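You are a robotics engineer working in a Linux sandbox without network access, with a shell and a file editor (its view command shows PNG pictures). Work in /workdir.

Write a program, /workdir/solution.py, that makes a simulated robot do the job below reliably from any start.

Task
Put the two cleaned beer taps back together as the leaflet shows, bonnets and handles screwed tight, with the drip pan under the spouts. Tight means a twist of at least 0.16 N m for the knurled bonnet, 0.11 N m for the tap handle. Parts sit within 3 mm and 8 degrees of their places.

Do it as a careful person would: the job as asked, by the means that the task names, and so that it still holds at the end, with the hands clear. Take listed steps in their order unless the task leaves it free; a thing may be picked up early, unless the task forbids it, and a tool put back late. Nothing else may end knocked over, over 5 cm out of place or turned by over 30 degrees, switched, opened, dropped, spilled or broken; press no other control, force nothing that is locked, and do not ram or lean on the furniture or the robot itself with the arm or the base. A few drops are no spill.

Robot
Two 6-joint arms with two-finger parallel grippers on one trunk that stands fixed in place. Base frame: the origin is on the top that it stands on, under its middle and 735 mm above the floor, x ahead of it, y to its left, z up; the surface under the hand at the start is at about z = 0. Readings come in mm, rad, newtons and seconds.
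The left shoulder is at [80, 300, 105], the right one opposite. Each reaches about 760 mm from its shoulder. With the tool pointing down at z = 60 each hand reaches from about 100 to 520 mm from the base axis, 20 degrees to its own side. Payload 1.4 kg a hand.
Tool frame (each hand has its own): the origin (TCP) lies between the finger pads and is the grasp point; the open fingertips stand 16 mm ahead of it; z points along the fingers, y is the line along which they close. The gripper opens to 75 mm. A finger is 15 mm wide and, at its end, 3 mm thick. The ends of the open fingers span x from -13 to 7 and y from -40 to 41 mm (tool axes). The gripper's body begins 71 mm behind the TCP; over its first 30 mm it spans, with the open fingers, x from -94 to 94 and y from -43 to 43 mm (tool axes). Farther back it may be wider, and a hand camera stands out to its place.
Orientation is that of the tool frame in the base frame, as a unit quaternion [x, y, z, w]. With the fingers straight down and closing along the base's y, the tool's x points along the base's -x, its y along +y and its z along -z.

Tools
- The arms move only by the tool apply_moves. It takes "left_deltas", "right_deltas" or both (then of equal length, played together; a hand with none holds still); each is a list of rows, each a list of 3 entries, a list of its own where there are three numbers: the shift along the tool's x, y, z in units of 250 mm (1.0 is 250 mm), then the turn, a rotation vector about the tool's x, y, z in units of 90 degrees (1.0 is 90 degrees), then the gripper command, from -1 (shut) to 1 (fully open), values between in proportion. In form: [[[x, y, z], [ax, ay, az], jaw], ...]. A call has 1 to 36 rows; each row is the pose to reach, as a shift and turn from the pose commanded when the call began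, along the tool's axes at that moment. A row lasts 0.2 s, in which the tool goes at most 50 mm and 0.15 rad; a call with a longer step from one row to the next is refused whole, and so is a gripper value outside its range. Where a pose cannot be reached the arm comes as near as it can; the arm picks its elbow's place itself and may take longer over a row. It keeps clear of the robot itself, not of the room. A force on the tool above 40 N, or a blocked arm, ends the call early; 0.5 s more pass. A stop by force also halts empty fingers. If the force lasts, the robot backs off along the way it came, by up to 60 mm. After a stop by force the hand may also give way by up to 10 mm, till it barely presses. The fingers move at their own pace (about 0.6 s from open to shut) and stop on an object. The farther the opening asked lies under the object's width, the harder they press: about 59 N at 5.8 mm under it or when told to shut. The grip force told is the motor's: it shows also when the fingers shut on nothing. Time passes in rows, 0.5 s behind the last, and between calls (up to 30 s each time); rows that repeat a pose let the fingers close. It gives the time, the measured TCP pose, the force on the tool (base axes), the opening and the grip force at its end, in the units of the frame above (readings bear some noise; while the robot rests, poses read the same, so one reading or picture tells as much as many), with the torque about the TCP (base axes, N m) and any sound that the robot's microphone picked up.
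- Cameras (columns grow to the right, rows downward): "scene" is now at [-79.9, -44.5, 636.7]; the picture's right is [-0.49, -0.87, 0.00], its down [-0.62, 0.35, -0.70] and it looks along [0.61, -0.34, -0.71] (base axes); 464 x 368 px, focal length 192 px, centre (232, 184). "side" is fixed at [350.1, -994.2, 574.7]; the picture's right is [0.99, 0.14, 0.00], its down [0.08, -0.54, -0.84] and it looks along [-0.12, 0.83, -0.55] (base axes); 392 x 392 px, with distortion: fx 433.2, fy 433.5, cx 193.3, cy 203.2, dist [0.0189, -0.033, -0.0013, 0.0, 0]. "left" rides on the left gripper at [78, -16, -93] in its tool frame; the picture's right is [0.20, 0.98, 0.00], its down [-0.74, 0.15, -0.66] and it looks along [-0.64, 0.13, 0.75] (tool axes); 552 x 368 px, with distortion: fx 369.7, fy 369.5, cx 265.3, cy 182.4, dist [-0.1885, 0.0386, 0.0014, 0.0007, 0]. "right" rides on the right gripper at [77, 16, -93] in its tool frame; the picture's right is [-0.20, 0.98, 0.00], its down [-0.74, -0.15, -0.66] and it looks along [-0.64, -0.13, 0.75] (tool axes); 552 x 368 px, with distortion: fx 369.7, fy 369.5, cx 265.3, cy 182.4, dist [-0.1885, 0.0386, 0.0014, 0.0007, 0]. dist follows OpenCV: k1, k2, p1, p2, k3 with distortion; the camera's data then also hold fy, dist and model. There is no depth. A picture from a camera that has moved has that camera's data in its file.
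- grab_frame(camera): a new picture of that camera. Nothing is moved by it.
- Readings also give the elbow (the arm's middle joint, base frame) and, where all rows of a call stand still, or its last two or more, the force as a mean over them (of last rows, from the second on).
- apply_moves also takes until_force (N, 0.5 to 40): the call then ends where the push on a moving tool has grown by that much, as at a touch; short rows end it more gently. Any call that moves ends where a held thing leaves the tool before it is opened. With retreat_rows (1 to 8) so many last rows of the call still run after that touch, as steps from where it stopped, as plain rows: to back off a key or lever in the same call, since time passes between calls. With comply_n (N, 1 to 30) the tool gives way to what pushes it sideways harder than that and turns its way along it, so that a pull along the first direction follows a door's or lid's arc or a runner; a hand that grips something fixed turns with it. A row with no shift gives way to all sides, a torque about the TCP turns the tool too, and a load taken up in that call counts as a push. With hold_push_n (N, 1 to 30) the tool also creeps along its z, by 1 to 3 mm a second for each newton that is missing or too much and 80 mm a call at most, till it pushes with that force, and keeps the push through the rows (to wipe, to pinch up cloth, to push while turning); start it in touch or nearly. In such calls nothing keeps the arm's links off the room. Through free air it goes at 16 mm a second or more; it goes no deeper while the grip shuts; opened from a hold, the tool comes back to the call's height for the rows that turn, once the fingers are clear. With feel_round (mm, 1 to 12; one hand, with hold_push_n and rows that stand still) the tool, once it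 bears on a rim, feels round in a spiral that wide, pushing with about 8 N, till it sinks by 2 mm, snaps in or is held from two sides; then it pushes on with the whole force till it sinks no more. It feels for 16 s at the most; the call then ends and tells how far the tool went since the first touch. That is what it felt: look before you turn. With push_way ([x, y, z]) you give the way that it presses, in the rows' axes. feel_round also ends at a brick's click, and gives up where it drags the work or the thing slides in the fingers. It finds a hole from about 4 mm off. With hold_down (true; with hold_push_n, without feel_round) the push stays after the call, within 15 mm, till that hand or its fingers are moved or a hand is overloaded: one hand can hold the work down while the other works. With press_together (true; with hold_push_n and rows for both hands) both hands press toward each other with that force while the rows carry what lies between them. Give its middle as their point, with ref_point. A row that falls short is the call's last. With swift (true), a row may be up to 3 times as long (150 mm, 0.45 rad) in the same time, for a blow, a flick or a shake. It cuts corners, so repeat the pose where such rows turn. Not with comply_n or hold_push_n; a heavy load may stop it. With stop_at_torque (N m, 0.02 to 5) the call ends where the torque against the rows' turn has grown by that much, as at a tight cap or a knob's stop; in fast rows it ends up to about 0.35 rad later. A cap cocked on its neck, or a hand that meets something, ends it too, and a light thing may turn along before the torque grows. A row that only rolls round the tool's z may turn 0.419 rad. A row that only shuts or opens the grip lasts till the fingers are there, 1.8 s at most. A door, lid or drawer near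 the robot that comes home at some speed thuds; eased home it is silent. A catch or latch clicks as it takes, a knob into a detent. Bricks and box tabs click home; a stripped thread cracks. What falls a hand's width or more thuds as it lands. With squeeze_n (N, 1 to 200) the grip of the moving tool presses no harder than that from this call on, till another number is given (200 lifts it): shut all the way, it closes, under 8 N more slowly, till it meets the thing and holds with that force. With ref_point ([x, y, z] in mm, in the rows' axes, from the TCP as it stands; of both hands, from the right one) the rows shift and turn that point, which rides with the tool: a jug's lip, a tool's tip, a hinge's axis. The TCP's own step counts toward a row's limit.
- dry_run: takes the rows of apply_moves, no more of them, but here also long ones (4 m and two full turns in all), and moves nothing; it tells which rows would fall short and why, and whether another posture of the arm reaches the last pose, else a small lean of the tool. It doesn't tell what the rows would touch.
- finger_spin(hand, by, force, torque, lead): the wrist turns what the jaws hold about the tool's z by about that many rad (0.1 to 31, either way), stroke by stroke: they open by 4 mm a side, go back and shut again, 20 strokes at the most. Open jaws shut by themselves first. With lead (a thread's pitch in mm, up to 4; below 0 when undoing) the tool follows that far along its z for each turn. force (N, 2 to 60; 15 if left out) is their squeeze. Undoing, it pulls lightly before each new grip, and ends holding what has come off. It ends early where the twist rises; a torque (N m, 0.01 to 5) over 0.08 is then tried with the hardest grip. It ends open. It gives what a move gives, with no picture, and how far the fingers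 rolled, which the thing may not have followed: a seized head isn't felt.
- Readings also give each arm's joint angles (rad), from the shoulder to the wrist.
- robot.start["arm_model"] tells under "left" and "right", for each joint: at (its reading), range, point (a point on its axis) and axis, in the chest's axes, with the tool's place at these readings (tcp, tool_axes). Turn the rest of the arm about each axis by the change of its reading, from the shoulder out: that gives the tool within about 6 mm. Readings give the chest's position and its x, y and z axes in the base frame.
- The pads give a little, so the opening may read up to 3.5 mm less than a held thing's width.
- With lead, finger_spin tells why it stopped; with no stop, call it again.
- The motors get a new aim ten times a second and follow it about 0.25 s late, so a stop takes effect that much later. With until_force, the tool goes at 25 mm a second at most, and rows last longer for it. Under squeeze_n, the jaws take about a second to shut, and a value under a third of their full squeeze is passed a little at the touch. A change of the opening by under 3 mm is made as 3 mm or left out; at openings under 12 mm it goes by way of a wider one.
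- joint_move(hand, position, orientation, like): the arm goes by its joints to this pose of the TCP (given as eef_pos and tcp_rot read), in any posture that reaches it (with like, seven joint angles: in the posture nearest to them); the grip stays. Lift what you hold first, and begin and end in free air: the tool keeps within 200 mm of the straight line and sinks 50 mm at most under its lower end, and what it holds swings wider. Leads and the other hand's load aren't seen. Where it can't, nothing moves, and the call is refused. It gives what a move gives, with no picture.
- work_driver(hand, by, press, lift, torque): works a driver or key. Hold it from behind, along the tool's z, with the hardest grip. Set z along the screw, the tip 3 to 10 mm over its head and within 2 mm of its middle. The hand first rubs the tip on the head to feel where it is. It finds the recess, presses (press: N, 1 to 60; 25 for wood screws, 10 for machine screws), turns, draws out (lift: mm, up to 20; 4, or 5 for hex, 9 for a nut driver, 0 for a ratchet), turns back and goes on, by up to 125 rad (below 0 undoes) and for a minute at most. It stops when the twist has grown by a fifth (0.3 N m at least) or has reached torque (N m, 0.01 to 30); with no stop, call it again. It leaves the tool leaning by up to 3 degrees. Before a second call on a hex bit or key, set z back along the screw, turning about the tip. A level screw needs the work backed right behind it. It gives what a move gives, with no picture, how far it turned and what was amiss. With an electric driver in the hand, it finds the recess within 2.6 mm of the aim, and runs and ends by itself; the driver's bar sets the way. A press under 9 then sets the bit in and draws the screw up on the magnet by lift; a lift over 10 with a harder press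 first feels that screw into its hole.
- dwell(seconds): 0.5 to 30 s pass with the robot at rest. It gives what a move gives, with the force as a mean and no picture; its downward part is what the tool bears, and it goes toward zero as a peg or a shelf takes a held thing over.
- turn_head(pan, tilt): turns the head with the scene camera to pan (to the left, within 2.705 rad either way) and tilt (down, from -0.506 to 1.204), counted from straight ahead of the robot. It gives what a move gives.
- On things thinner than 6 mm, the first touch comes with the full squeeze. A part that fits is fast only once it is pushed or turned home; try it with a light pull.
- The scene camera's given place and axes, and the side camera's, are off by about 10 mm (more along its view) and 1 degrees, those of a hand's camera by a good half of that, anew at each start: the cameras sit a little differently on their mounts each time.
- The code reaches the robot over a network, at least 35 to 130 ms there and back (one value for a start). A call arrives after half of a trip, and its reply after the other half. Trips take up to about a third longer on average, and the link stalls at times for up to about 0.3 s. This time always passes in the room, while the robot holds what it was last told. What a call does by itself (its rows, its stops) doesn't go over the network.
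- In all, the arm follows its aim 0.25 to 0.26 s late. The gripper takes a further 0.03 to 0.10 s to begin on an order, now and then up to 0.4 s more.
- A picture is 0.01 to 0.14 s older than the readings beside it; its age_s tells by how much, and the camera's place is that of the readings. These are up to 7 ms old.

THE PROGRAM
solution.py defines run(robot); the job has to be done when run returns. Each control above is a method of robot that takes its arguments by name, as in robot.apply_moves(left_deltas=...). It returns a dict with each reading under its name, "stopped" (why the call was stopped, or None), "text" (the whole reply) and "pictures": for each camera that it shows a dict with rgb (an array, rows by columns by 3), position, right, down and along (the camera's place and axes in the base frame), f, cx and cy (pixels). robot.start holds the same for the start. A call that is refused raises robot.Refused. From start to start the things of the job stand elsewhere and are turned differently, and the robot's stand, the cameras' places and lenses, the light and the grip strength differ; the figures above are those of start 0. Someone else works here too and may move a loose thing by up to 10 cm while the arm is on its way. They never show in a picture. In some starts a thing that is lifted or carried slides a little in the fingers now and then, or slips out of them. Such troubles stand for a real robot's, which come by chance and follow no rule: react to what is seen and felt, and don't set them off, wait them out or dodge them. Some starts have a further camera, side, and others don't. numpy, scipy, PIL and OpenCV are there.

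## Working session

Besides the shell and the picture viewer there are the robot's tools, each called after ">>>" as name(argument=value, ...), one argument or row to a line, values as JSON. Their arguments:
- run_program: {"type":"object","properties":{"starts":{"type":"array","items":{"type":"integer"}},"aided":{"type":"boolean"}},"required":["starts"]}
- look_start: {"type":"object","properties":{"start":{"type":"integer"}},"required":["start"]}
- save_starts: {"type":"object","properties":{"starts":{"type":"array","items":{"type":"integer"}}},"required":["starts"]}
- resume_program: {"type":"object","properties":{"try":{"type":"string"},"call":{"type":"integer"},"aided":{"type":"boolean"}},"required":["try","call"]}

Start 0 reads:
clock: 0.0
left_eef_pos: [397.7, 294.4, 123.0]
left_tcp_rot: [-0.002, 1.0, -0.006, -0.001]
left_ft_force: [-0.5, -0.9, 0.4]
left_torque: [-0.02, 0.01, 0.02]
left_opening: 75.0
left_finger_force: 0.1
left_joint angles: [0.009, 0.433, 0.0, 1.306, 1.405, 1.559, 0.014]
left_elbow: [190.9, 298.9, 344.9]
right_eef_pos: [161.6, -542.1, 138.0]
right_tcp_rot: [0.004, 1.0, -0.003, 0.001]
right_ft_force: [-0.7, 0.3, 0.6]
right_torque: [0.0, -0.02, -0.01]
right_opening: 75.0
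right_finger_force: 0.0
right_joint angles: [-1.03, 0.035, 0.0, 1.738, 1.363, 1.573, -1.019]
right_elbow: [75.1, -324.8, 369.0]
chest position: [0.1, 0.2, 104.9]
chest axes: [[1.0, 0.0, 0.0], [0.0, 1.0, 0.0], [0.0, 0.0, 1.0]]
head pan, tilt: [-0.506, 0.792]
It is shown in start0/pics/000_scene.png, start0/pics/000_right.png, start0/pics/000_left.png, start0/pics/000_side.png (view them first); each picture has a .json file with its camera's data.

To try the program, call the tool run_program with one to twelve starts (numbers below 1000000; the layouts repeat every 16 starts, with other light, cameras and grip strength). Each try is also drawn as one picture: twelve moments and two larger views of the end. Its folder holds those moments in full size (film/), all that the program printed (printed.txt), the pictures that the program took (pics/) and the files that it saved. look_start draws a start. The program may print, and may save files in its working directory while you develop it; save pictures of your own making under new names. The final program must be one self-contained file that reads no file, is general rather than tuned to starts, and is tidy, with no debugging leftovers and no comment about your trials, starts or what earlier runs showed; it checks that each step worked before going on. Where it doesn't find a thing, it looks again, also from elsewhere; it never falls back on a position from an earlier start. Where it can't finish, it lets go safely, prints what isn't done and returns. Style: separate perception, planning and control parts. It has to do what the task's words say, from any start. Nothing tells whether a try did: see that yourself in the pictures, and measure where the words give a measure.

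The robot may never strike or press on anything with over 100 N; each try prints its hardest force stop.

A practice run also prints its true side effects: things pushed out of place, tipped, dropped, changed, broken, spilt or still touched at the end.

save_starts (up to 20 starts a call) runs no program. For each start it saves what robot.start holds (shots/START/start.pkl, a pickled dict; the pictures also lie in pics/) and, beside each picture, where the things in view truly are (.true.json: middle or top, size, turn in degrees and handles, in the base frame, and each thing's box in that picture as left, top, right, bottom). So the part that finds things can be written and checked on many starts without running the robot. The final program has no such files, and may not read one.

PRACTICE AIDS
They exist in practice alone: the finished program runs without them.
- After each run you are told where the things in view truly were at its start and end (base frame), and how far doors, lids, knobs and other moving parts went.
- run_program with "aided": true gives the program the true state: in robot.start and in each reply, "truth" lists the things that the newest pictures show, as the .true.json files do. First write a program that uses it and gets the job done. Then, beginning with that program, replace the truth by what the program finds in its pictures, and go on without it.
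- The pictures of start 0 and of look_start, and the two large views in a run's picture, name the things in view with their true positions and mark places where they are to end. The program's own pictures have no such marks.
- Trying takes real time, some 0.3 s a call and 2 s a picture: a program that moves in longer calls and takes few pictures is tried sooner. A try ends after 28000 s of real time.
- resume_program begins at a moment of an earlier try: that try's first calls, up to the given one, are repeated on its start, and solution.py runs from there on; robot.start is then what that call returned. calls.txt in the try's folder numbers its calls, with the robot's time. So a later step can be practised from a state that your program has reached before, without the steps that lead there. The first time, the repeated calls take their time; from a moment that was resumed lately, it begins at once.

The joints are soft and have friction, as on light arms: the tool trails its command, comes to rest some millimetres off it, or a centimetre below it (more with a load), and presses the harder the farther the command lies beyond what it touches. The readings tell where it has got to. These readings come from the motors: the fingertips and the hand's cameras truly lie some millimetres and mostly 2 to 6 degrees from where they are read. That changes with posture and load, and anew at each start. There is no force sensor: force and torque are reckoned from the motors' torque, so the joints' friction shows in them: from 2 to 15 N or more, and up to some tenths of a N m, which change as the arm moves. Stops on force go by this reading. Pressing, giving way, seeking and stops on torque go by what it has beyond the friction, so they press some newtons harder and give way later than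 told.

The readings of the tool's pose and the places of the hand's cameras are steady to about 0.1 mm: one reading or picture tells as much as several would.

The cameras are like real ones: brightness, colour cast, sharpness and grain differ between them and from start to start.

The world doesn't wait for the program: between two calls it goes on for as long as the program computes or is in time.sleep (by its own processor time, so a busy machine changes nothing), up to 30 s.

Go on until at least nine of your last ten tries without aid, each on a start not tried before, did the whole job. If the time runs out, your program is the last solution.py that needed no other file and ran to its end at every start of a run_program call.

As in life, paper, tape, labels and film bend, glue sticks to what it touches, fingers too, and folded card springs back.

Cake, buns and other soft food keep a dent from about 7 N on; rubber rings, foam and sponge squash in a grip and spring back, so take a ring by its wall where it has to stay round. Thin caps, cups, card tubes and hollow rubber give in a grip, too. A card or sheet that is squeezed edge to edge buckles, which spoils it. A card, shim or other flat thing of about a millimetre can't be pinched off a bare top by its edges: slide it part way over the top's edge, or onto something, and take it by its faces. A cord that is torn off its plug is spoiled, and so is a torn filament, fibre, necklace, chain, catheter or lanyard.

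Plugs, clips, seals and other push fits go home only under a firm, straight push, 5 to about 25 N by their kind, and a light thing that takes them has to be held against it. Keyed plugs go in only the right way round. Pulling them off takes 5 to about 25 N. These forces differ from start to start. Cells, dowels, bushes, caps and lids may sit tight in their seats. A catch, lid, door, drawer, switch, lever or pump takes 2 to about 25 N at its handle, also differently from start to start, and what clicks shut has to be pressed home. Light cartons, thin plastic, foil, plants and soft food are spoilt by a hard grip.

```bash
cd /workdir; ls -laR . | head -50; nproc; free -g; python3 -c "import cv2, numpy, scipy; print(cv2.__version__, numpy.__version__, scipy.__version__)"; pip list 2>/dev/null
```

```text
.:
total 16
drwxr-xr-x  4 agent agent 4096 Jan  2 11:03 .
drwxr-xr-x 22 root  root  4096 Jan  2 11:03 ..
drwxr-xr-x  2 agent agent 4096 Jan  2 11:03 pics
drwxr-xr-x  3 agent agent 4096 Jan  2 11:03 start0

./pics:
total 8
drwxr-xr-x 2 agent agent 4096 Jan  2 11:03 .
drwxr-xr-x 4 agent agent 4096 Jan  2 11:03 ..

./start0:
total 12
drwxr-xr-x 3 agent agent 4096 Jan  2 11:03 .
drwxr-xr-x 4 agent agent 4096 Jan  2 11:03 ..
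drwxr-xr-x 2 agent agent 4096 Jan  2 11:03 pics

./start0/pics:
total 1108
drwxr-xr-x 2 agent agent   4096 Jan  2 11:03 .
drwxr-xr-x 3 agent agent   4096 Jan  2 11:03 ..
-rw-r--r-- 1 agent agent    274 Jan  1  1970 000_left.json
-rw-r--r-- 1 agent agent 287851 Jan  1  1970 000_left.png
-rw-r--r-- 1 agent agent    273 Jan  1  1970 000_right.json
-rw-r--r-- 1 agent agent 280685 Jan  1  1970 000_right.png
-rw-r--r-- 1 agent agent    195 Jan  1  1970 000_scene.json
-rw-r--r-- 1 agent agent 293271 Jan  1  1970 000_scene.png
-rw-r--r-- 1 agent agent    269 Jan  1  1970 000_side.json
-rw-r--r-- 1 agent agent 239624 Jan  1  1970 000_side.png
2
               total        used        free      shared  buff/cache   available
Mem:               3           0           3           0           0           3
Swap:              0           0           0
4.12.0 2.3.5 1.16.1
```

View /workdir/start0/pics/000_scene.png

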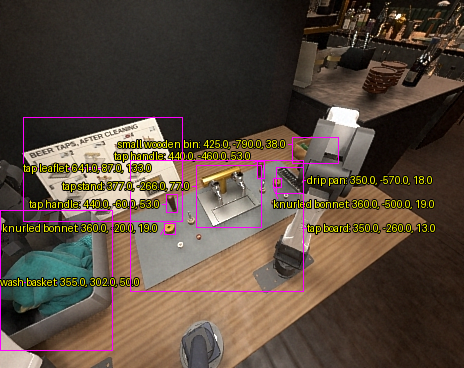

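View /workdir/start0/pics/000_right.png

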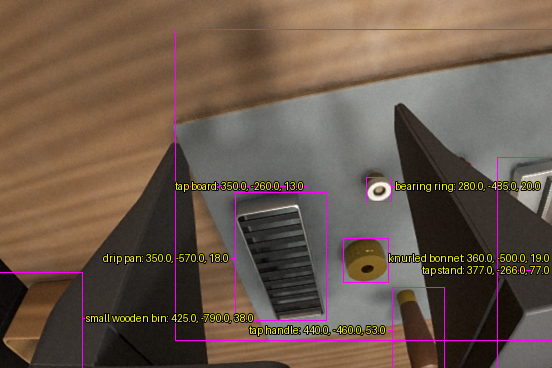

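View /workdir/start0/pics/000_left.png

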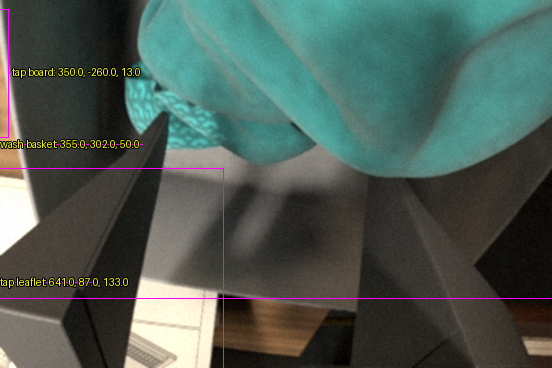

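View /workdir/start0/pics/000_side.png

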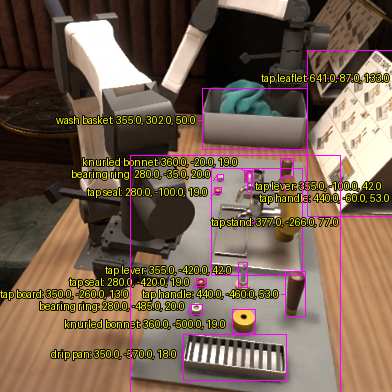

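>>> save_starts(
  starts=[0,1,2,3,4,5,6,7,8,9,10,11,12,13,14,15],
)

```text
shots/0: start.pkl, pics/000_scene.true.json, pics/000_right.true.json, pics/000_left.true.json, pics/000_side.true.json
shots/1: start.pkl, pics/000_scene.true.json, pics/000_right.true.json, pics/000_left.true.json, pics/000_side.true.json
shots/2: start.pkl, pics/000_scene.true.json, pics/000_right.true.json, pics/000_left.true.json, pics/000_side.true.json
shots/3: start.pkl, pics/000_scene.true.json, pics/000_right.true.json, pics/000_left.true.json, pics/000_side.true.json
shots/4: start.pkl, pics/000_scene.true.json, pics/000_right.true.json, pics/000_left.true.json, pics/000_side.true.json
start 5: the simulator could not run this start; take another
shots/6: start.pkl, pics/000_scene.true.json, pics/000_right.true.json, pics/000_left.true.json, pics/000_side.true.json
shots/7: start.pkl, pics/000_scene.true.json, pics/000_right.true.json, pics/000_left.true.json, pics/000_side.true.json
shots/8: start.pkl, pics/000_scene.true.json, pics/000_right.true.json, pics/000_left.true.json, pics/000_side.true.json
shots/9: start.pkl, pics/000_scene.true.json, pics/000_right.true.json, pics/000_left.true.json, pics/000_side.true.json
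start 10: the simulator could not run this start; take another
shots/11: start.pkl, pics/000_scene.true.json, pics/000_right.true.json, pics/000_left.true.json, pics/000_side.true.json
start 12: the simulator could not run this start; take another
shots/13: start.pkl, pics/000_scene.true.json, pics/000_right.true.json, pics/000_left.true.json, pics/000_side.true.json
shots/14: start.pkl, pics/000_scene.true.json, pics/000_right.true.json, pics/000_left.true.json, pics/000_side.true.json
shots/15: start.pkl, pics/000_scene.true.json, pics/000_right.true.json, pics/000_left.true.json, pics/000_side.true.json
```

```bash
cd /workdir; cat start0/pics/*.json; ls -R shots | head -40
```

```text
{"position": [319.8, 278.2, 217.1], "right": [-0.2058, 0.9785, -0.0124], "down": [0.7397, 0.1638, 0.6527], "along": [0.6407, 0.1251, -0.7575], "f": 369.7, "cx": 265.3, "cy": 182.4, "fy": 369.5, "dist": [-0.1885, 0.0386, 0.0014, 0.0007, 0], "model": "radial", "age_s": 0.043}{"position": [84.5, -525.1, 231.2], "right": [0.2132, 0.977, -0.0076], "down": [0.7365, -0.1555, 0.6583], "along": [0.6419, -0.146, -0.7527], "f": 369.7, "cx": 265.3, "cy": 182.4, "fy": 369.5, "dist": [-0.1885, 0.0386, 0.0014, 0.0007, 0], "model": "radial", "age_s": 0.025}{"position": [-79.9, -44.5, 636.7], "right": [-0.4855, -0.8742, 0.0], "down": [-0.6224, 0.3457, -0.7022], "along": [0.6139, -0.3409, -0.712], "f": 191.5, "cx": 232.0, "cy": 184.0, "age_s": 0.048}{"position": [350.1, -994.2, 574.7], "right": [0.9905, 0.1377, 0.0], "down": [0.0756, -0.5441, -0.8356], "along": [-0.115, 0.8277, -0.5493], "f": 433.2, "cx": 193.3, "cy": 203.2, "fy": 433.5, "dist": [0.0189, -0.033, -0.0013, 0.0, 0], "model": "radial", "age_s": 0.036}shots:
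0
1
11
13
14
15
2
3
4
6
7
8
9

shots/0:
pics
start.pkl

shots/0/pics:
000_left.json
000_left.png
000_left.true.json
000_right.json
000_right.png
000_right.true.json
000_scene.json
000_scene.png
000_scene.true.json
000_side.json
000_side.png
000_side.true.json

shots/1:
pics
start.pkl

shots/1/pics:
000_left.json
000_left.png
```

```bash
cd /workdir; cat shots/0/pics/000_side.true.json; echo; python3 -c "
import pickle
s=pickle.load(open('shots/0/start.pkl','rb'))
for k,v in s.items():
    if k=='pictures':
        for c,p in v.items(): print(c,{a:(b if a!='rgb' else b.shape) for a,b in p.items()})
    else: print(k,repr(v))
"
```

```text
{"time_s": 0.0, "things": [{"name": "tap seal", "centre": [280.0, -100.0, 19.0], "size": [18.0, 18.0, 4.0], "yaw": -90.0, "tilt": 0, "foot_top_z": [17.0, 21.0], "box": [214, 187, 221, 193]}, {"name": "tap lever", "centre": [355.0, -100.0, 42.0], "size": [17.0, 17.0, 62.0], "yaw": -90.0, "tilt": 0, "foot_top_z": [11.0, 73.0], "box": [247, 172, 251, 192]}, {"name": "bearing ring", "centre": [280.0, -35.0, 20.0], "size": [18.0, 18.0, 6.0], "yaw": -90.0, "tilt": 0, "foot_top_z": [17.0, 23.0], "box": [217, 174, 223, 180]}, {"name": "tap seal", "centre": [280.0, -420.0, 19.0], "size": [18.0, 18.0, 4.0], "yaw": -90.0, "tilt": 0, "foot_top_z": [17.0, 21.0], "box": [196, 278, 206, 286]}, {"name": "tap lever", "centre": [355.0, -420.0, 42.0], "size": [17.0, 17.0, 62.0], "yaw": 0.0, "tilt": 0, "foot_top_z": [11.0, 73.0], "box": [238, 262, 247, 287]}, {"name": "bearing ring", "centre": [280.0, -485.0, 20.0], "size": [18.0, 18.0, 6.0], "yaw": -90.0, "tilt": 0, "foot_top_z": [17.0, 23.0], "box": [191, 304, 202, 314]}, {"name": "drip pan", "centre": [350.0, -570.0, 18.0], "size": [150.0, 50.0, 18.0], "yaw": 0.0, "tilt": 0, "foot_top_z": [9.0, 27.0],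 "box": [183, 334, 286, 380]}, {"name": "knurled bonnet", "centre": [360.0, -20.0, 19.0], "size": [35.0, 35.0, 20.0], "yaw": -90.0, "tilt": 0, "foot_top_z": [9.0, 29.0], "box": [244, 170, 252, 182]}, {"name": "tap handle", "centre": [440.0, -60.0, 53.0], "size": [27.0, 27.0, 87.0], "yaw": -90.0, "tilt": 0, "foot_top_z": [9.0, 96.0], "box": [280, 158, 293, 177]}, {"name": "knurled bonnet", "centre": [360.0, -500.0, 19.0], "size": [35.0, 35.0, 20.0], "yaw": -90.0, "tilt": 0, "foot_top_z": [9.0, 29.0], "box": [232, 309, 255, 333]}, {"name": "tap handle", "centre": [440.0, -460.0, 53.0], "size": [27.0, 27.0, 87.0], "yaw": -90.0, "tilt": 0, "foot_top_z": [9.0, 96.0], "box": [285, 271, 305, 316]}, {"name": "wash basket", "centre": [355.0, 302.0, 50.0], "size": [300.0, 228.0, 100.0], "yaw": 0.0, "tilt": 0, "foot_top_z": [0.0, 100.0], "box": [202, 88, 307, 149]}, {"name": "tap leaflet", "centre": [641.0, 87.0, 133.0], "size": [420.0, 193.0, 265.0], "yaw": -84.0, "tilt": 0, "foot_top_z": [0.0, 265.0], "box": [307, 50, 396, 216]}, {"name": "tap board", "centre": [350.0, -260.0, 13.0], "size": [720.0, 300.0, 25.0], "yaw": -90.0, "tilt": 0, "foot_top_z": [0.0, 25.0], "box": [130, 155, 340, 406]}, {"name": "tap stand", "centre": [377.0, -266.0, 77.0], "size": [210.0, 170.0, 136.0], "yaw": -90.0, "tilt": 0, "foot_top_z": [9.0, 145.0], "box": [211, 168, 302, 275]}, {"name": "small wooden bin", "centre": [425.0, -790.0, 38.0], "size": [160.0, 160.0, 75.0], "yaw": -90.0, "tilt": 0, "foot_top_z": [0.0, 75.0]}]}
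stopped None
text 'clock: 0.0\nleft_eef_pos: [397.7, 294.4, 123.0]\nleft_tcp_rot: [-0.002, 1.0, -0.006, -0.001]\nleft_ft_force: [-0.5, -0.9, 0.4]\nleft_torque: [-0.02, 0.01, 0.02]\nleft_opening: 75.0\nleft_finger_force: 0.1\nleft_joint angles: [0.009, 0.433, 0.0, 1.306, 1.405, 1.559, 0.014]\nleft_elbow: [190.9, 298.9, 344.9]\nright_eef_pos: [161.6, -542.1, 138.0]\nright_tcp_rot: [0.004, 1.0, -0.003, 0.001]\nright_ft_force: [-0.7, 0.3, 0.6]\nright_torque: [0.0, -0.02, -0.01]\nright_opening: 75.0\nright_finger_force: 0.0\nright_joint angles: [-1.03, 0.035, 0.0, 1.738, 1.363, 1.573, -1.019]\nright_elbow: [75.1, -324.8, 369.0]\nchest position: [0.1, 0.2, 104.9]\nchest axes: [[1.0, 0.0, 0.0], [0.0, 1.0, 0.0], [0.0, 0.0, 1.0]]\nhead pan, tilt: [-0.506, 0.792]'
clock 0.0
left_eef_pos [397.7, 294.4, 123.0]
left_tcp_rot [-0.002, 1.0, -0.006, -0.001]
left_ft_force [-0.5, -0.9, 0.4]
left_torque [-0.02, 0.01, 0.02]
left_opening 75.0
left_finger_force 0.1
left_joint angles [0.009, 0.433, 0.0, 1.306, 1.405, 1.559, 0.014]
left_elbow [190.9, 298.9, 344.9]
right_eef_pos [161.6, -542.1, 138.0]
right_tcp_rot [0.004, 1.0, -0.003, 0.001]
right_ft_force [-0.7, 0.3, 0.6]
right_torque [0.0, -0.02, -0.01]
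right_opening 75.0
right_finger_force 0.0
right_joint angles [-1.03, 0.035, 0.0, 1.738, 1.363, 1.573, -1.019]
right_elbow [75.1, -324.8, 369.0]
chest position [0.1, 0.2, 104.9]
chest axes [[1.0, 0.0, 0.0], [0.0, 1.0, 0.0], [0.0, 0.0, 1.0]]
head pan, tilt [-0.506, 0.792]
scene {'position': array([-79.9, -44.5, 636.7]), 'right': array([-0.4855, -0.8742,  0.    ]), 'down': array([-0.6224,  0.3457, -0.7022]), 'along': array([ 0.6139, -0.3409, -0.712 ]), 'f': 191.5, 'cx': 232.0, 'cy': 184.0, 'age_s': 0.048, 'rgb': (368, 464, 3)}
right {'position': array([  84.5, -525.1,  231.2]), 'right': array([ 0.2132,  0.977 , -0.0076]), 'down': array([ 0.7365, -0.1555,  0.6583]), 'along': array([ 0.6419, -0.146 , -0.7527]), 'f': 369.7, 'cx': 265.3, 'cy': 182.4, 'fy': 369.5, 'dist': array([-0.1885,  0.0386,  0.0014,  0.0007,  0.    ]), 'model': 'radial', 'age_s': 0.025, 'rgb': (368, 552, 3)}
left {'position': array([319.8, 278.2, 217.1]), 'right': array([-0.2058,  0.9785, -0.0124]), 'down': array([0.7397, 0.1638, 0.6527]), 'along': array([ 0.6407,  0.1251, -0.7575]), 'f': 369.7, 'cx': 265.3, 'cy': 182.4, 'fy': 369.5, 'dist': array([-0.1885,  0.0386,  0.0014,  0.0007,  0.    ]), 'model': 'radial', 'age_s': 0.043, 'rgb': (368, 552, 3)}
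side {'position': array([ 350.1, -994.2,  574.7]), 'right': array([0.9905, 0.1377, 0.    ]), 'down': array([ 0.0756, -0.5441, -0.8356]), 'along': array([-0.115 ,  0.8277, -0.5493]), 'f': 433.2, 'cx': 193.3, 'cy': 203.2, 'fy': 433.5, 'dist': array([ 0.0189, -0.033 , -0.0013,  0.    ,  0.    ]), 'model': 'radial', 'age_s': 0.036, 'rgb': (392, 392, 3)}
arm_model {'left': {'at': [0.00942, 0.43267, 0.0, 1.30498, 1.40551, 1.55928, 0.01361], 'range': [[-2.58309, 3.01942], [-1.53589, 2.05949], [0.0, 0.0], [0.03491, 3.05433], [-1.53589, 1.53589], [0.03491, 3.10669], [-2.05949, 2.05949]], 'point': [[60.0, 300.0, -40.9], [80.0, 299.8, 0.0], [80.0, 299.8, 0.0], [190.7, 298.7, 239.7], [442.2, 296.4, 258.2], [481.6, 296.0, 184.2], [442.1, 296.0, 148.9]], 'axis': [[0.0, 0.0, -1.0], [0.0094, 1.0, 0.0], [0.0, 0.0, 0.0], [0.0094, 1.0, 0.0], [0.0094, 1.0, 0.0], [1.0, -0.0094, -0.0014], [0.0015, 0.0115, 0.9999]], 'slides': [False, False, False, False, False, False, False], 'tcp': [397.9, 294.3, 18.0], 'tool_axes': [[-1.0, -0.0041, 0.0016], [-0.0042, 0.9999, -0.0115], [-0.0015, -0.0115, -0.9999]]}, 'right': {'at': [-1.02905, 0.03508, 0.0, 1.73835, 1.36223, 1.57254, -1.01962], 'range': [[-2.58309, 3.01942], [-1.53589, 2.05949], [0.0, 0.0], [0.03491, 3.05433], [-1.53589, 1.53589], [0.03491, 3.10669], [-2.05949, 2.05949]], 'point': [[60.0, -300.0, -40.9], [70.3, -317.1, 0.0], [70.3, -317.1, 0.0], [75.1, -325.1, 263.9], [205.1, -541.0, 273.3], [225.7, -575.2, 199.6], [205.4, -541.6, 164.0]], 'axis': [[0.0, 0.0, 1.0], [0.8568, 0.5157, 0.0], [0.0, 0.0, 0.0], [0.8568, 0.5157, 0.0], [0.8568, 0.5157, 0.0], [-0.5157, 0.8568, -0.0059], [0.0015, -0.006, -1.0]], 'slides': [False, False, False, False, False, False, False], 'tcp': [161.5, -542.0, 33.0], 'tool_axes': [[-1.0, 0.0094, -0.0015], [0.0094, 0.9999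, -0.006], [0.0015, -0.006, -1.0]]}}
```

```bash
cd /workdir; mkdir -p tmp; python3 -c "
import cv2,numpy as np,glob
ims=[]
for s in [0,1,2,3,4,6,7,8,9,11,13,14]:
    im=cv2.imread(f'shots/{s}/pics/000_scene.png'); cv2.putText(im,str(s),(5,20),0,0.7,(0,255,0),2); ims.append(im)
cv2.imwrite('tmp/m.png',np.vstack([np.hstack(ims[i:i+4]) for i in range(0,12,4)]))
im=cv2.imread('shots/0/pics/000_side.png'); cv2.imwrite('tmp/a.png',cv2.resize(im,None,fx=3,fy=3,interpolation=cv2.INTER_CUBIC))
"
```

```text
(no output)
```

View /workdir/tmp/m.png

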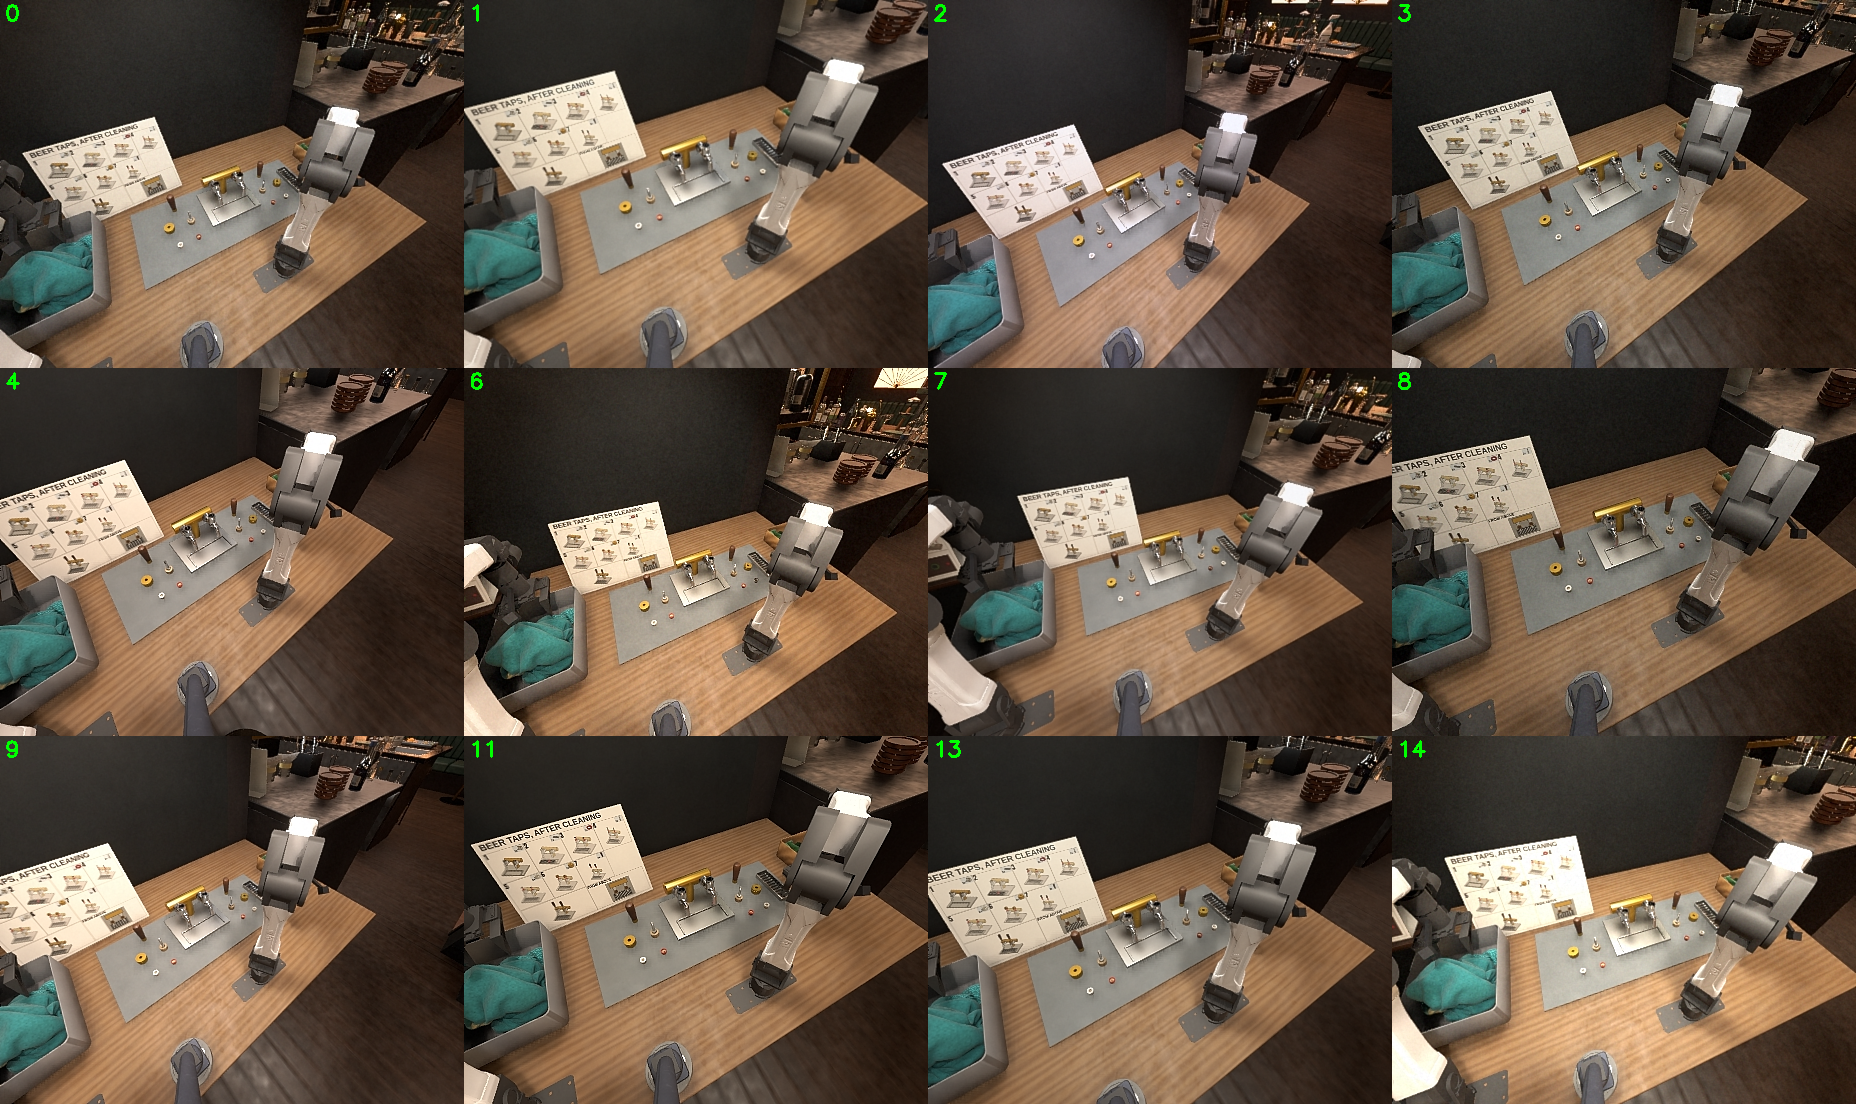

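View /workdir/tmp/a.png

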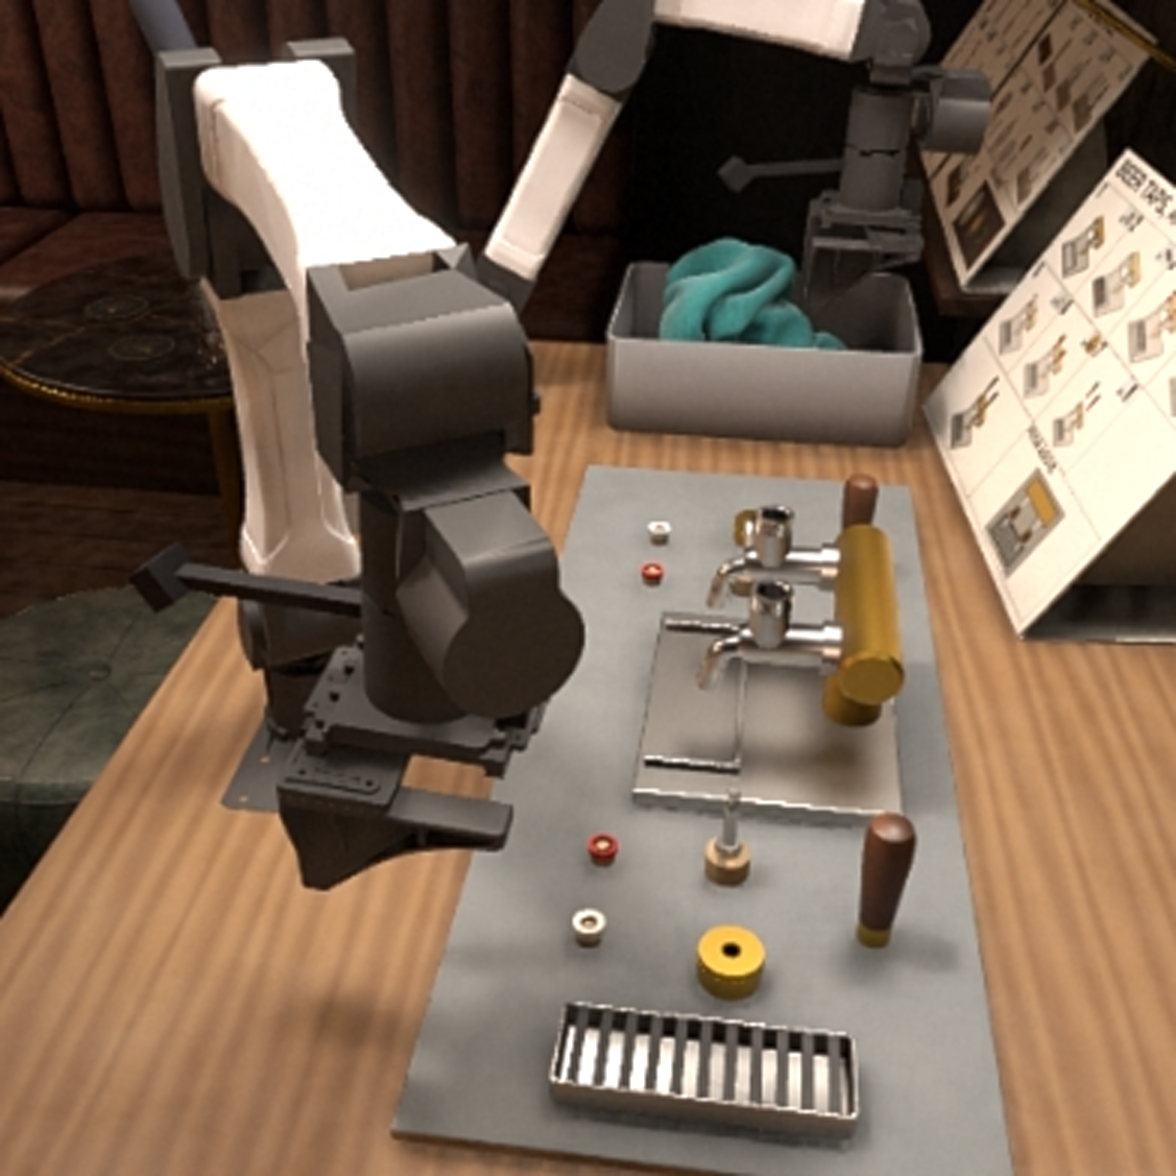

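```bash
cd /workdir; python3 -c "
import json,glob,pickle
for s in [0,1,2,3,4,6,7,8,9,11,13,14,15]:
    T={}
    for f in glob.glob(f'shots/{s}/pics/*.true.json'):
        for t in json.load(open(f))['things']:
            T[(t['name'],tuple(t['centre']))]=t
    st=pickle.load(open(f'shots/{s}/start.pkl','rb'))
    print('==',s,list(st['pictures']),st['left_eef_pos'],st['right_eef_pos'],st['head pan, tilt'],round(st['pictures']['scene']['f']),round(st['pictures']['right']['f']),st['pictures']['right']['rgb'].shape, st['chest position'])
    print('; '.join(f\"{k[0]} {[int(v) for v in k[1]]} {T[k]['yaw']:.0f}\" for k in sorted(T)))
"
```

```text
== 0 ['scene', 'right', 'left', 'side'] [397.7, 294.4, 123.0] [161.6, -542.1, 138.0] [-0.506, 0.792] 192 370 (368, 552, 3) [0.1, 0.2, 104.9]
bearing ring [280, -485, 20] -90; bearing ring [280, -35, 20] -90; drip pan [350, -570, 18] 0; knurled bonnet [360, -500, 19] -90; knurled bonnet [360, -20, 19] -90; small wooden bin [425, -790, 38] -90; tap board [350, -260, 13] -90; tap handle [440, -460, 53] -90; tap handle [440, -60, 53] -90; tap leaflet [641, 87, 133] -84; tap lever [355, -420, 42] 0; tap lever [355, -100, 42] -90; tap seal [280, -420, 19] -90; tap seal [280, -100, 19] -90; tap stand [377, -266, 77] -90; wash basket [355, 302, 50] 0
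== 1 ['scene', 'right', 'left', 'side'] [397.9, 293.7, 133.5] [159.9, -542.2, 136.8] [-0.503, 0.897] 227 370 (368, 552, 3) [-0.1, 0.1, 104.9]
bearing ring [280, -485, 20] -90; bearing ring [280, -35, 20] -90; drip pan [350, -570, 18] 0; knurled bonnet [360, -500, 19] -90; knurled bonnet [360, -20, 19] -90; small wooden bin [425, -790, 38] -90; tap board [350, -260, 13] -90; tap handle [440, -460, 53] -90; tap handle [440, -60, 53] -90; tap leaflet [648, 58, 133] -88; tap lever [355, -420, 42] 0; tap lever [355, -100, 42] -90; tap seal [280, -420, 19] -90; tap seal [280, -100, 19] -90; tap stand [380, -260, 77] -90; wash basket [355, 302, 50] 0
== 2 ['scene', 'right', 'left', 'side'] [397.7, 293.9, 117.6] [158.2, -538.0, 138.9] [-0.653, 0.782] 187 370 (368, 552, 3) [-0.1, 0.0, 105.1]
bearing ring [280, -485, 20] -90; bearing ring [280, -35, 20] -90; drip pan [350, -570, 18] 0; knurled bonnet [360, -500, 19] -90; knurled bonnet [360, -20, 19] -90; small wooden bin [425, -790, 38] -90; tap board [350, -260, 13] -90; tap handle [440, -460, 53] -90; tap handle [440, -60, 53] -90; tap leaflet [656, 5, 133] -90; tap lever [355, -420, 42] 0; tap lever [355, -100, 42] -90; tap seal [280, -420, 19] -90; tap stand [380, -260, 77] -90; wash basket [355, 302, 50] 0
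== 3 ['scene', 'right', 'left', 'side'] [397.1, 294.3, 136.0] [161.7, -542.3, 136.9] [-0.572, 0.859] 211 370 (368, 552, 3) [-0.1, 0.1, 104.7]
bearing ring [280, -485, 20] -90; bearing ring [280, -35, 20] -90; drip pan [350, -570, 18] 0; knurled bonnet [360, -500, 19] -90; knurled bonnet [360, -20, 19] -90; small wooden bin [425, -790, 38] -90; tap board [350, -260, 13] -90; tap handle [440, -460, 53] -90; tap handle [440, -60, 53] -90; tap leaflet [656, -23, 133] -89; tap lever [355, -420, 42] 0; tap lever [355, -100, 42] -90; tap seal [280, -420, 19] -90; tap seal [280, -100, 19] -90; tap stand [377, -266, 77] -90; wash basket [355, 302, 50] 0
== 4 ['scene', 'right', 'left', 'side'] [397.1, 294.1, 135.4] [160.2, -542.9, 135.7] [-0.675, 0.922] 201 370 (368, 552, 3) [0.1, -0.1, 104.9]
bearing ring [280, -485, 20] -90; bearing ring [280, -35, 20] -90; drip pan [350, -570, 18] 0; knurled bonnet [360, -500, 19] -90; knurled bonnet [360, -20, 19] -90; small wooden bin [425, -790, 38] -90; tap board [350, -260, 13] -90; tap handle [440, -460, 53] -90; tap handle [440, -60, 53] -90; tap leaflet [629, 45, 133] -92; tap lever [355, -420, 42] 0; tap lever [355, -100, 42] -90; tap seal [280, -420, 19] -90; tap seal [280, -100, 19] -90; tap stand [380, -260, 77] -90; wash basket [355, 302, 50] 0
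== 6 ['scene', 'right', 'left', 'side'] [397.9, 294.0, 115.8] [161.1, -540.3, 136.1] [-0.452, 0.733] 185 370 (368, 552, 3) [-0.0, -0.0, 105.0]
bearing ring [280, -485, 20] -90; bearing ring [280, -35, 20] -90; drip pan [350, -570, 18] 0; knurled bonnet [360, -500, 19] -90; knurled bonnet [360, -20, 19] -90; small wooden bin [425, -790, 38] -90; tap board [350, -260, 13] -90; tap handle [440, -460, 53] -90; tap handle [440, -60, 53] -90; tap leaflet [628, 8, 133] -91; tap lever [355, -420, 42] 0; tap lever [355, -100, 42] -90; tap seal [280, -420, 19] -90; tap stand [380, -260, 77] -90; wash basket [355, 302, 50] 0
== 7 ['scene', 'right', 'left', 'side'] [397.4, 294.5, 144.0] [162.2, -540.9, 137.8] [-0.379, 0.822] 184 370 (368, 552, 3) [0.0, 0.2, 105.0]
bearing ring [280, -485, 20] -90; bearing ring [280, -35, 20] -90; drip pan [350, -570, 18] 0; knurled bonnet [360, -500, 19] -90; knurled bonnet [360, -20, 19] -90; small wooden bin [425, -790, 38] -90; tap board [350, -260, 13] -90; tap handle [440, -460, 53] -90; tap handle [440, -60, 53] -90; tap leaflet [636, 2, 133] -90; tap lever [355, -420, 42] 0; tap lever [355, -100, 42] -90; tap seal [280, -420, 19] -90; tap seal [280, -100, 19] -90; tap stand [380, -260, 77] -90; wash basket [355, 302, 50] 0
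== 8 ['scene', 'right', 'left', 'side'] [397.8, 294.9, 122.1] [160.9, -540.8, 134.9] [-0.422, 0.923] 238 370 (368, 552, 3) [-0.1, -0.2, 105.0]
bearing ring [280, -485, 20] -90; bearing ring [280, -35, 20] -90; drip pan [350, -570, 18] 0; knurled bonnet [360, -500, 19] -90; knurled bonnet [360, -20, 19] -90; small wooden bin [425, -790, 38] -90; tap board [350, -260, 13] -90; tap handle [440, -460, 53] -90; tap handle [440, -60, 53] -90; tap leaflet [636, 128, 133] -90; tap lever [355, -420, 42] 0; tap lever [355, -100, 42] -90; tap seal [280, -420, 19] -90; tap seal [280, -100, 19] -90; tap stand [380, -260, 77] -90; wash basket [355, 302, 50] 0
== 9 ['scene', 'right', 'left', 'side'] [396.9, 295.0, 104.2] [161.7, -542.3, 135.5] [-0.695, 0.867] 192 370 (368, 552, 3) [0.0, -0.1, 105.0]
bearing ring [280, -485, 20] -90; drip pan [350, -570, 18] 0; knurled bonnet [360, -500, 19] -90; knurled bonnet [360, -20, 19] -90; small wooden bin [425, -790, 38] -90; tap board [350, -260, 13] -90; tap handle [440, -460, 53] -90; tap handle [440, -60, 53] -90; tap leaflet [644, 81, 133] -91; tap lever [355, -420, 42] 0; tap lever [355, -100, 42] -90; tap seal [280, -420, 19] -90; tap stand [380, -261, 77] -90; wash basket [355, 302, 50] 0
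== 11 ['scene', 'right', 'left', 'side'] [398.0, 294.1, 134.2] [160.9, -539.9, 137.5] [-0.466, 0.916] 223 370 (368, 552, 3) [0.0, 0.1, 105.1]
bearing ring [280, -485, 20] -90; drip pan [350, -570, 18] 0; knurled bonnet [360, -500, 19] -90; knurled bonnet [360, -20, 19] -90; small wooden bin [425, -790, 38] -90; tap board [350, -260, 13] -90; tap handle [440, -460, 53] -90; tap handle [440, -60, 53] -90; tap leaflet [642, 47, 133] -86; tap lever [355, -420, 42] 0; tap lever [355, -100, 42] -90; tap seal [280, -420, 19] -90; tap stand [380, -260, 77] -90; wash basket [355, 302, 50] 0
== 13 ['scene', 'right', 'left', 'side'] [397.2, 294.6, 128.1] [160.6, -540.5, 136.5] [-0.527, 0.812] 230 370 (368, 552, 3) [-0.1, -0.0, 105.0]
bearing ring [280, -485, 20] -90; bearing ring [280, -35, 20] -90; drip pan [350, -570, 18] 0; knurled bonnet [360, -500, 19] -90; knurled bonnet [360, -20, 19] -90; small wooden bin [425, -790, 38] -90; tap board [350, -260, 13] -90; tap handle [440, -460, 53] -90; tap handle [440, -60, 53] -90; tap leaflet [621, 25, 133] -91; tap lever [355, -420, 42] 0; tap lever [355, -100, 42] -90; tap seal [280, -420, 19] -90; tap stand [380, -260, 77] -90; wash basket [355, 302, 50] 0
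== 14 ['scene', 'right', 'left', 'side'] [397.0, 294.1, 119.2] [158.1, -538.4, 137.3] [-0.349, 0.833] 213 370 (368, 552, 3) [-0.0, 0.0, 104.9]
drip pan [350, -570, 18] 0; knurled bonnet [360, -500, 19] -90; knurled bonnet [360, -20, 19] -90; small wooden bin [425, -790, 38] -90; tap board [350, -260, 13] -90; tap handle [440, -460, 53] -90; tap handle [440, -60, 53] -90; tap leaflet [627, 73, 133] -89; tap lever [355, -420, 42] 0; tap lever [355, -100, 42] -90; tap seal [280, -420, 19] -90; tap stand [380, -260, 77] -90; wash basket [355, 302, 50] 0
== 15 ['scene', 'right', 'left', 'side'] [397.8, 293.6, 131.2] [161.7, -541.0, 137.7] [-0.689, 0.838] 195 370 (368, 552, 3) [-0.1, 0.1, 105.0]
bearing ring [280, -485, 20] -90; bearing ring [280, -35, 20] -90; drip pan [350, -570, 18] 0; knurled bonnet [360, -500, 19] -90; knurled bonnet [360, -20, 19] -90; small wooden bin [425, -790, 38] -90; tap board [350, -260, 13] -90; tap handle [440, -460, 53] -90; tap handle [440, -60, 53] -90; tap leaflet [634, 125, 133] -90; tap lever [355, -420, 42] 0; tap lever [355, -100, 42] -90; tap seal [280, -420, 19] -90; tap seal [280, -100, 19] -90; tap stand [380, -260, 77] -90; wash basket [355, 302, 50] 0
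```

>>> look_start(
  start=1,
)

```text
clock: 0.0
left_eef_pos: [397.9, 293.7, 133.5]
left_tcp_rot: [-0.003, 1.0, -0.006, -0.002]
left_ft_force: [-1.6, -0.2, 0.0]
left_torque: [-0.04, 0.01, 0.04]
left_opening: 75.0
left_finger_force: 0.0
left_joint angles: [0.01, 0.438, 0.0, 1.255, 1.452, 1.559, 0.014]
left_elbow: [192.1, 299.0, 343.9]
right_eef_pos: [159.9, -542.2, 136.8]
right_tcp_rot: [0.005, 1.0, -0.004, -0.004]
right_ft_force: [-0.3, -0.4, -0.4]
right_torque: [-0.04, 0.0, 0.0]
right_opening: 75.0
right_finger_force: 0.1
right_joint angles: [-1.028, 0.035, 0.0, 1.745, 1.358, 1.583, -1.018]
right_elbow: [75.0, -324.9, 368.8]
chest position: [-0.1, 0.1, 104.9]
chest axes: [[1.0, 0.0, 0.0], [0.0, 1.0, 0.0], [0.0, 0.0, 1.0]]
head pan, tilt: [-0.503, 0.897]
pictures: runs/002_start1/pics/000_scene.png, runs/002_start1/pics/000_right.png, runs/002_start1/pics/000_left.png, runs/002_start1/pics/000_side.png
```

```bash
cd /workdir; mkdir -p dev; cat > dev/lib0.py <<'EOF'
import numpy as np, cv2, pickle, time
from scipy.spatial.transform import Rotation as Rot
DOWN = Rot.from_quat([0,1,0,0])
def ori(yaw=0,pitch=0,roll=0):
    return Rot.from_euler('z',yaw,degrees=True)*Rot.from_euler('y',-pitch,degrees=True)*Rot.from_euler('x',roll,degrees=True)*DOWN
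class Arm:
    def __init__(s,robot,hand):
        s.r=robot; s.h=hand; s.last=robot.start
        s.p=np.array(robot.start[hand+'_eef_pos']); s.R=Rot.from_quat(robot.start[hand+'_tcp_rot']); s.jaw=1.0
    def go(s,p,R=None,jaw=None,step=30,hold=1,**kw):
        p=np.array(p,float); R=s.R if R is None else R
        if jaw is not None: s.jaw=jaw
        d=s.R.inv().apply(p-s.p); w=(s.R.inv()*R).as_rotvec()
        n=int(max(1,np.ceil(np.linalg.norm(d)/step),np.ceil(np.linalg.norm(w)/0.14)))
        rows=[[list(d*(i/n)/250),list(w*(i/n)/(np.pi/2)),s.jaw] for i in range(1,n+1)]
        rows+= [rows[-1]]*hold
        s.last=s.r.apply_moves(**{s.h+'_deltas':rows},**kw)
        s.p=p; s.R=R
        return s.last
    def show(s,tag=''):
        l=s.last; h=s.h
        e=(Rot.from_quat(l[h+'_tcp_rot'])*s.R.inv()).as_rotvec(degrees=True)
        print(tag,'t',l['clock'],'cmd',np.round(s.p,1),'err',np.round(np.array(l[h+'_eef_pos'])-s.p,1),'rot',np.round(e,2),'F',l[h+'_ft_force'],'T',l[h+'_torque'],'op',l[h+'_opening'],l[h+'_finger_force'],l['stopped'],list(l.get('pictures',{})))
EOF
cat dev/lib0.py > solution.py; cat >> solution.py <<'EOF'
def run(robot):
    L=Arm(robot,'left'); Rr=Arm(robot,'right')
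    print(robot.start.get('truth'))
    r=L.go([398,294,260],ori()); L.show()
    print(r['text']); print(r.keys())
    for p in ([500,190,230],[540,200,200],[540,90,200],[540,-20,200],[480,-20,130],[480,90,130],[480,190,150]):
        L.go(p,ori(0,13)); L.show()
        t=time.time(); g=robot.grab_frame(camera='left'); print(time.time()-t)
    print(g['text'], g.keys())
    L.go([398,294,260],ori())
    Rr.go([200,-540,200],ori())
    for p,o in (([300,-450,150],ori()),([280,-420,50],ori()),([280,-485,50],ori()),([300,-420,110],ori()),([355,-420,100],ori()),([355,-500,100],ori()),([350,-570,100],ori()),([350,-460,140],ori()),([440,-460,140],ori()),([350,-300,200],ori()),([370,-300,175],ori()),([370,-230,175],ori()),([260,-260,175],ori()),([240,-260,100],ori(0,20))):
        Rr.go(p,o); Rr.show(); robot.grab_frame(camera='right')
EOF
```

```text
(no output)
```

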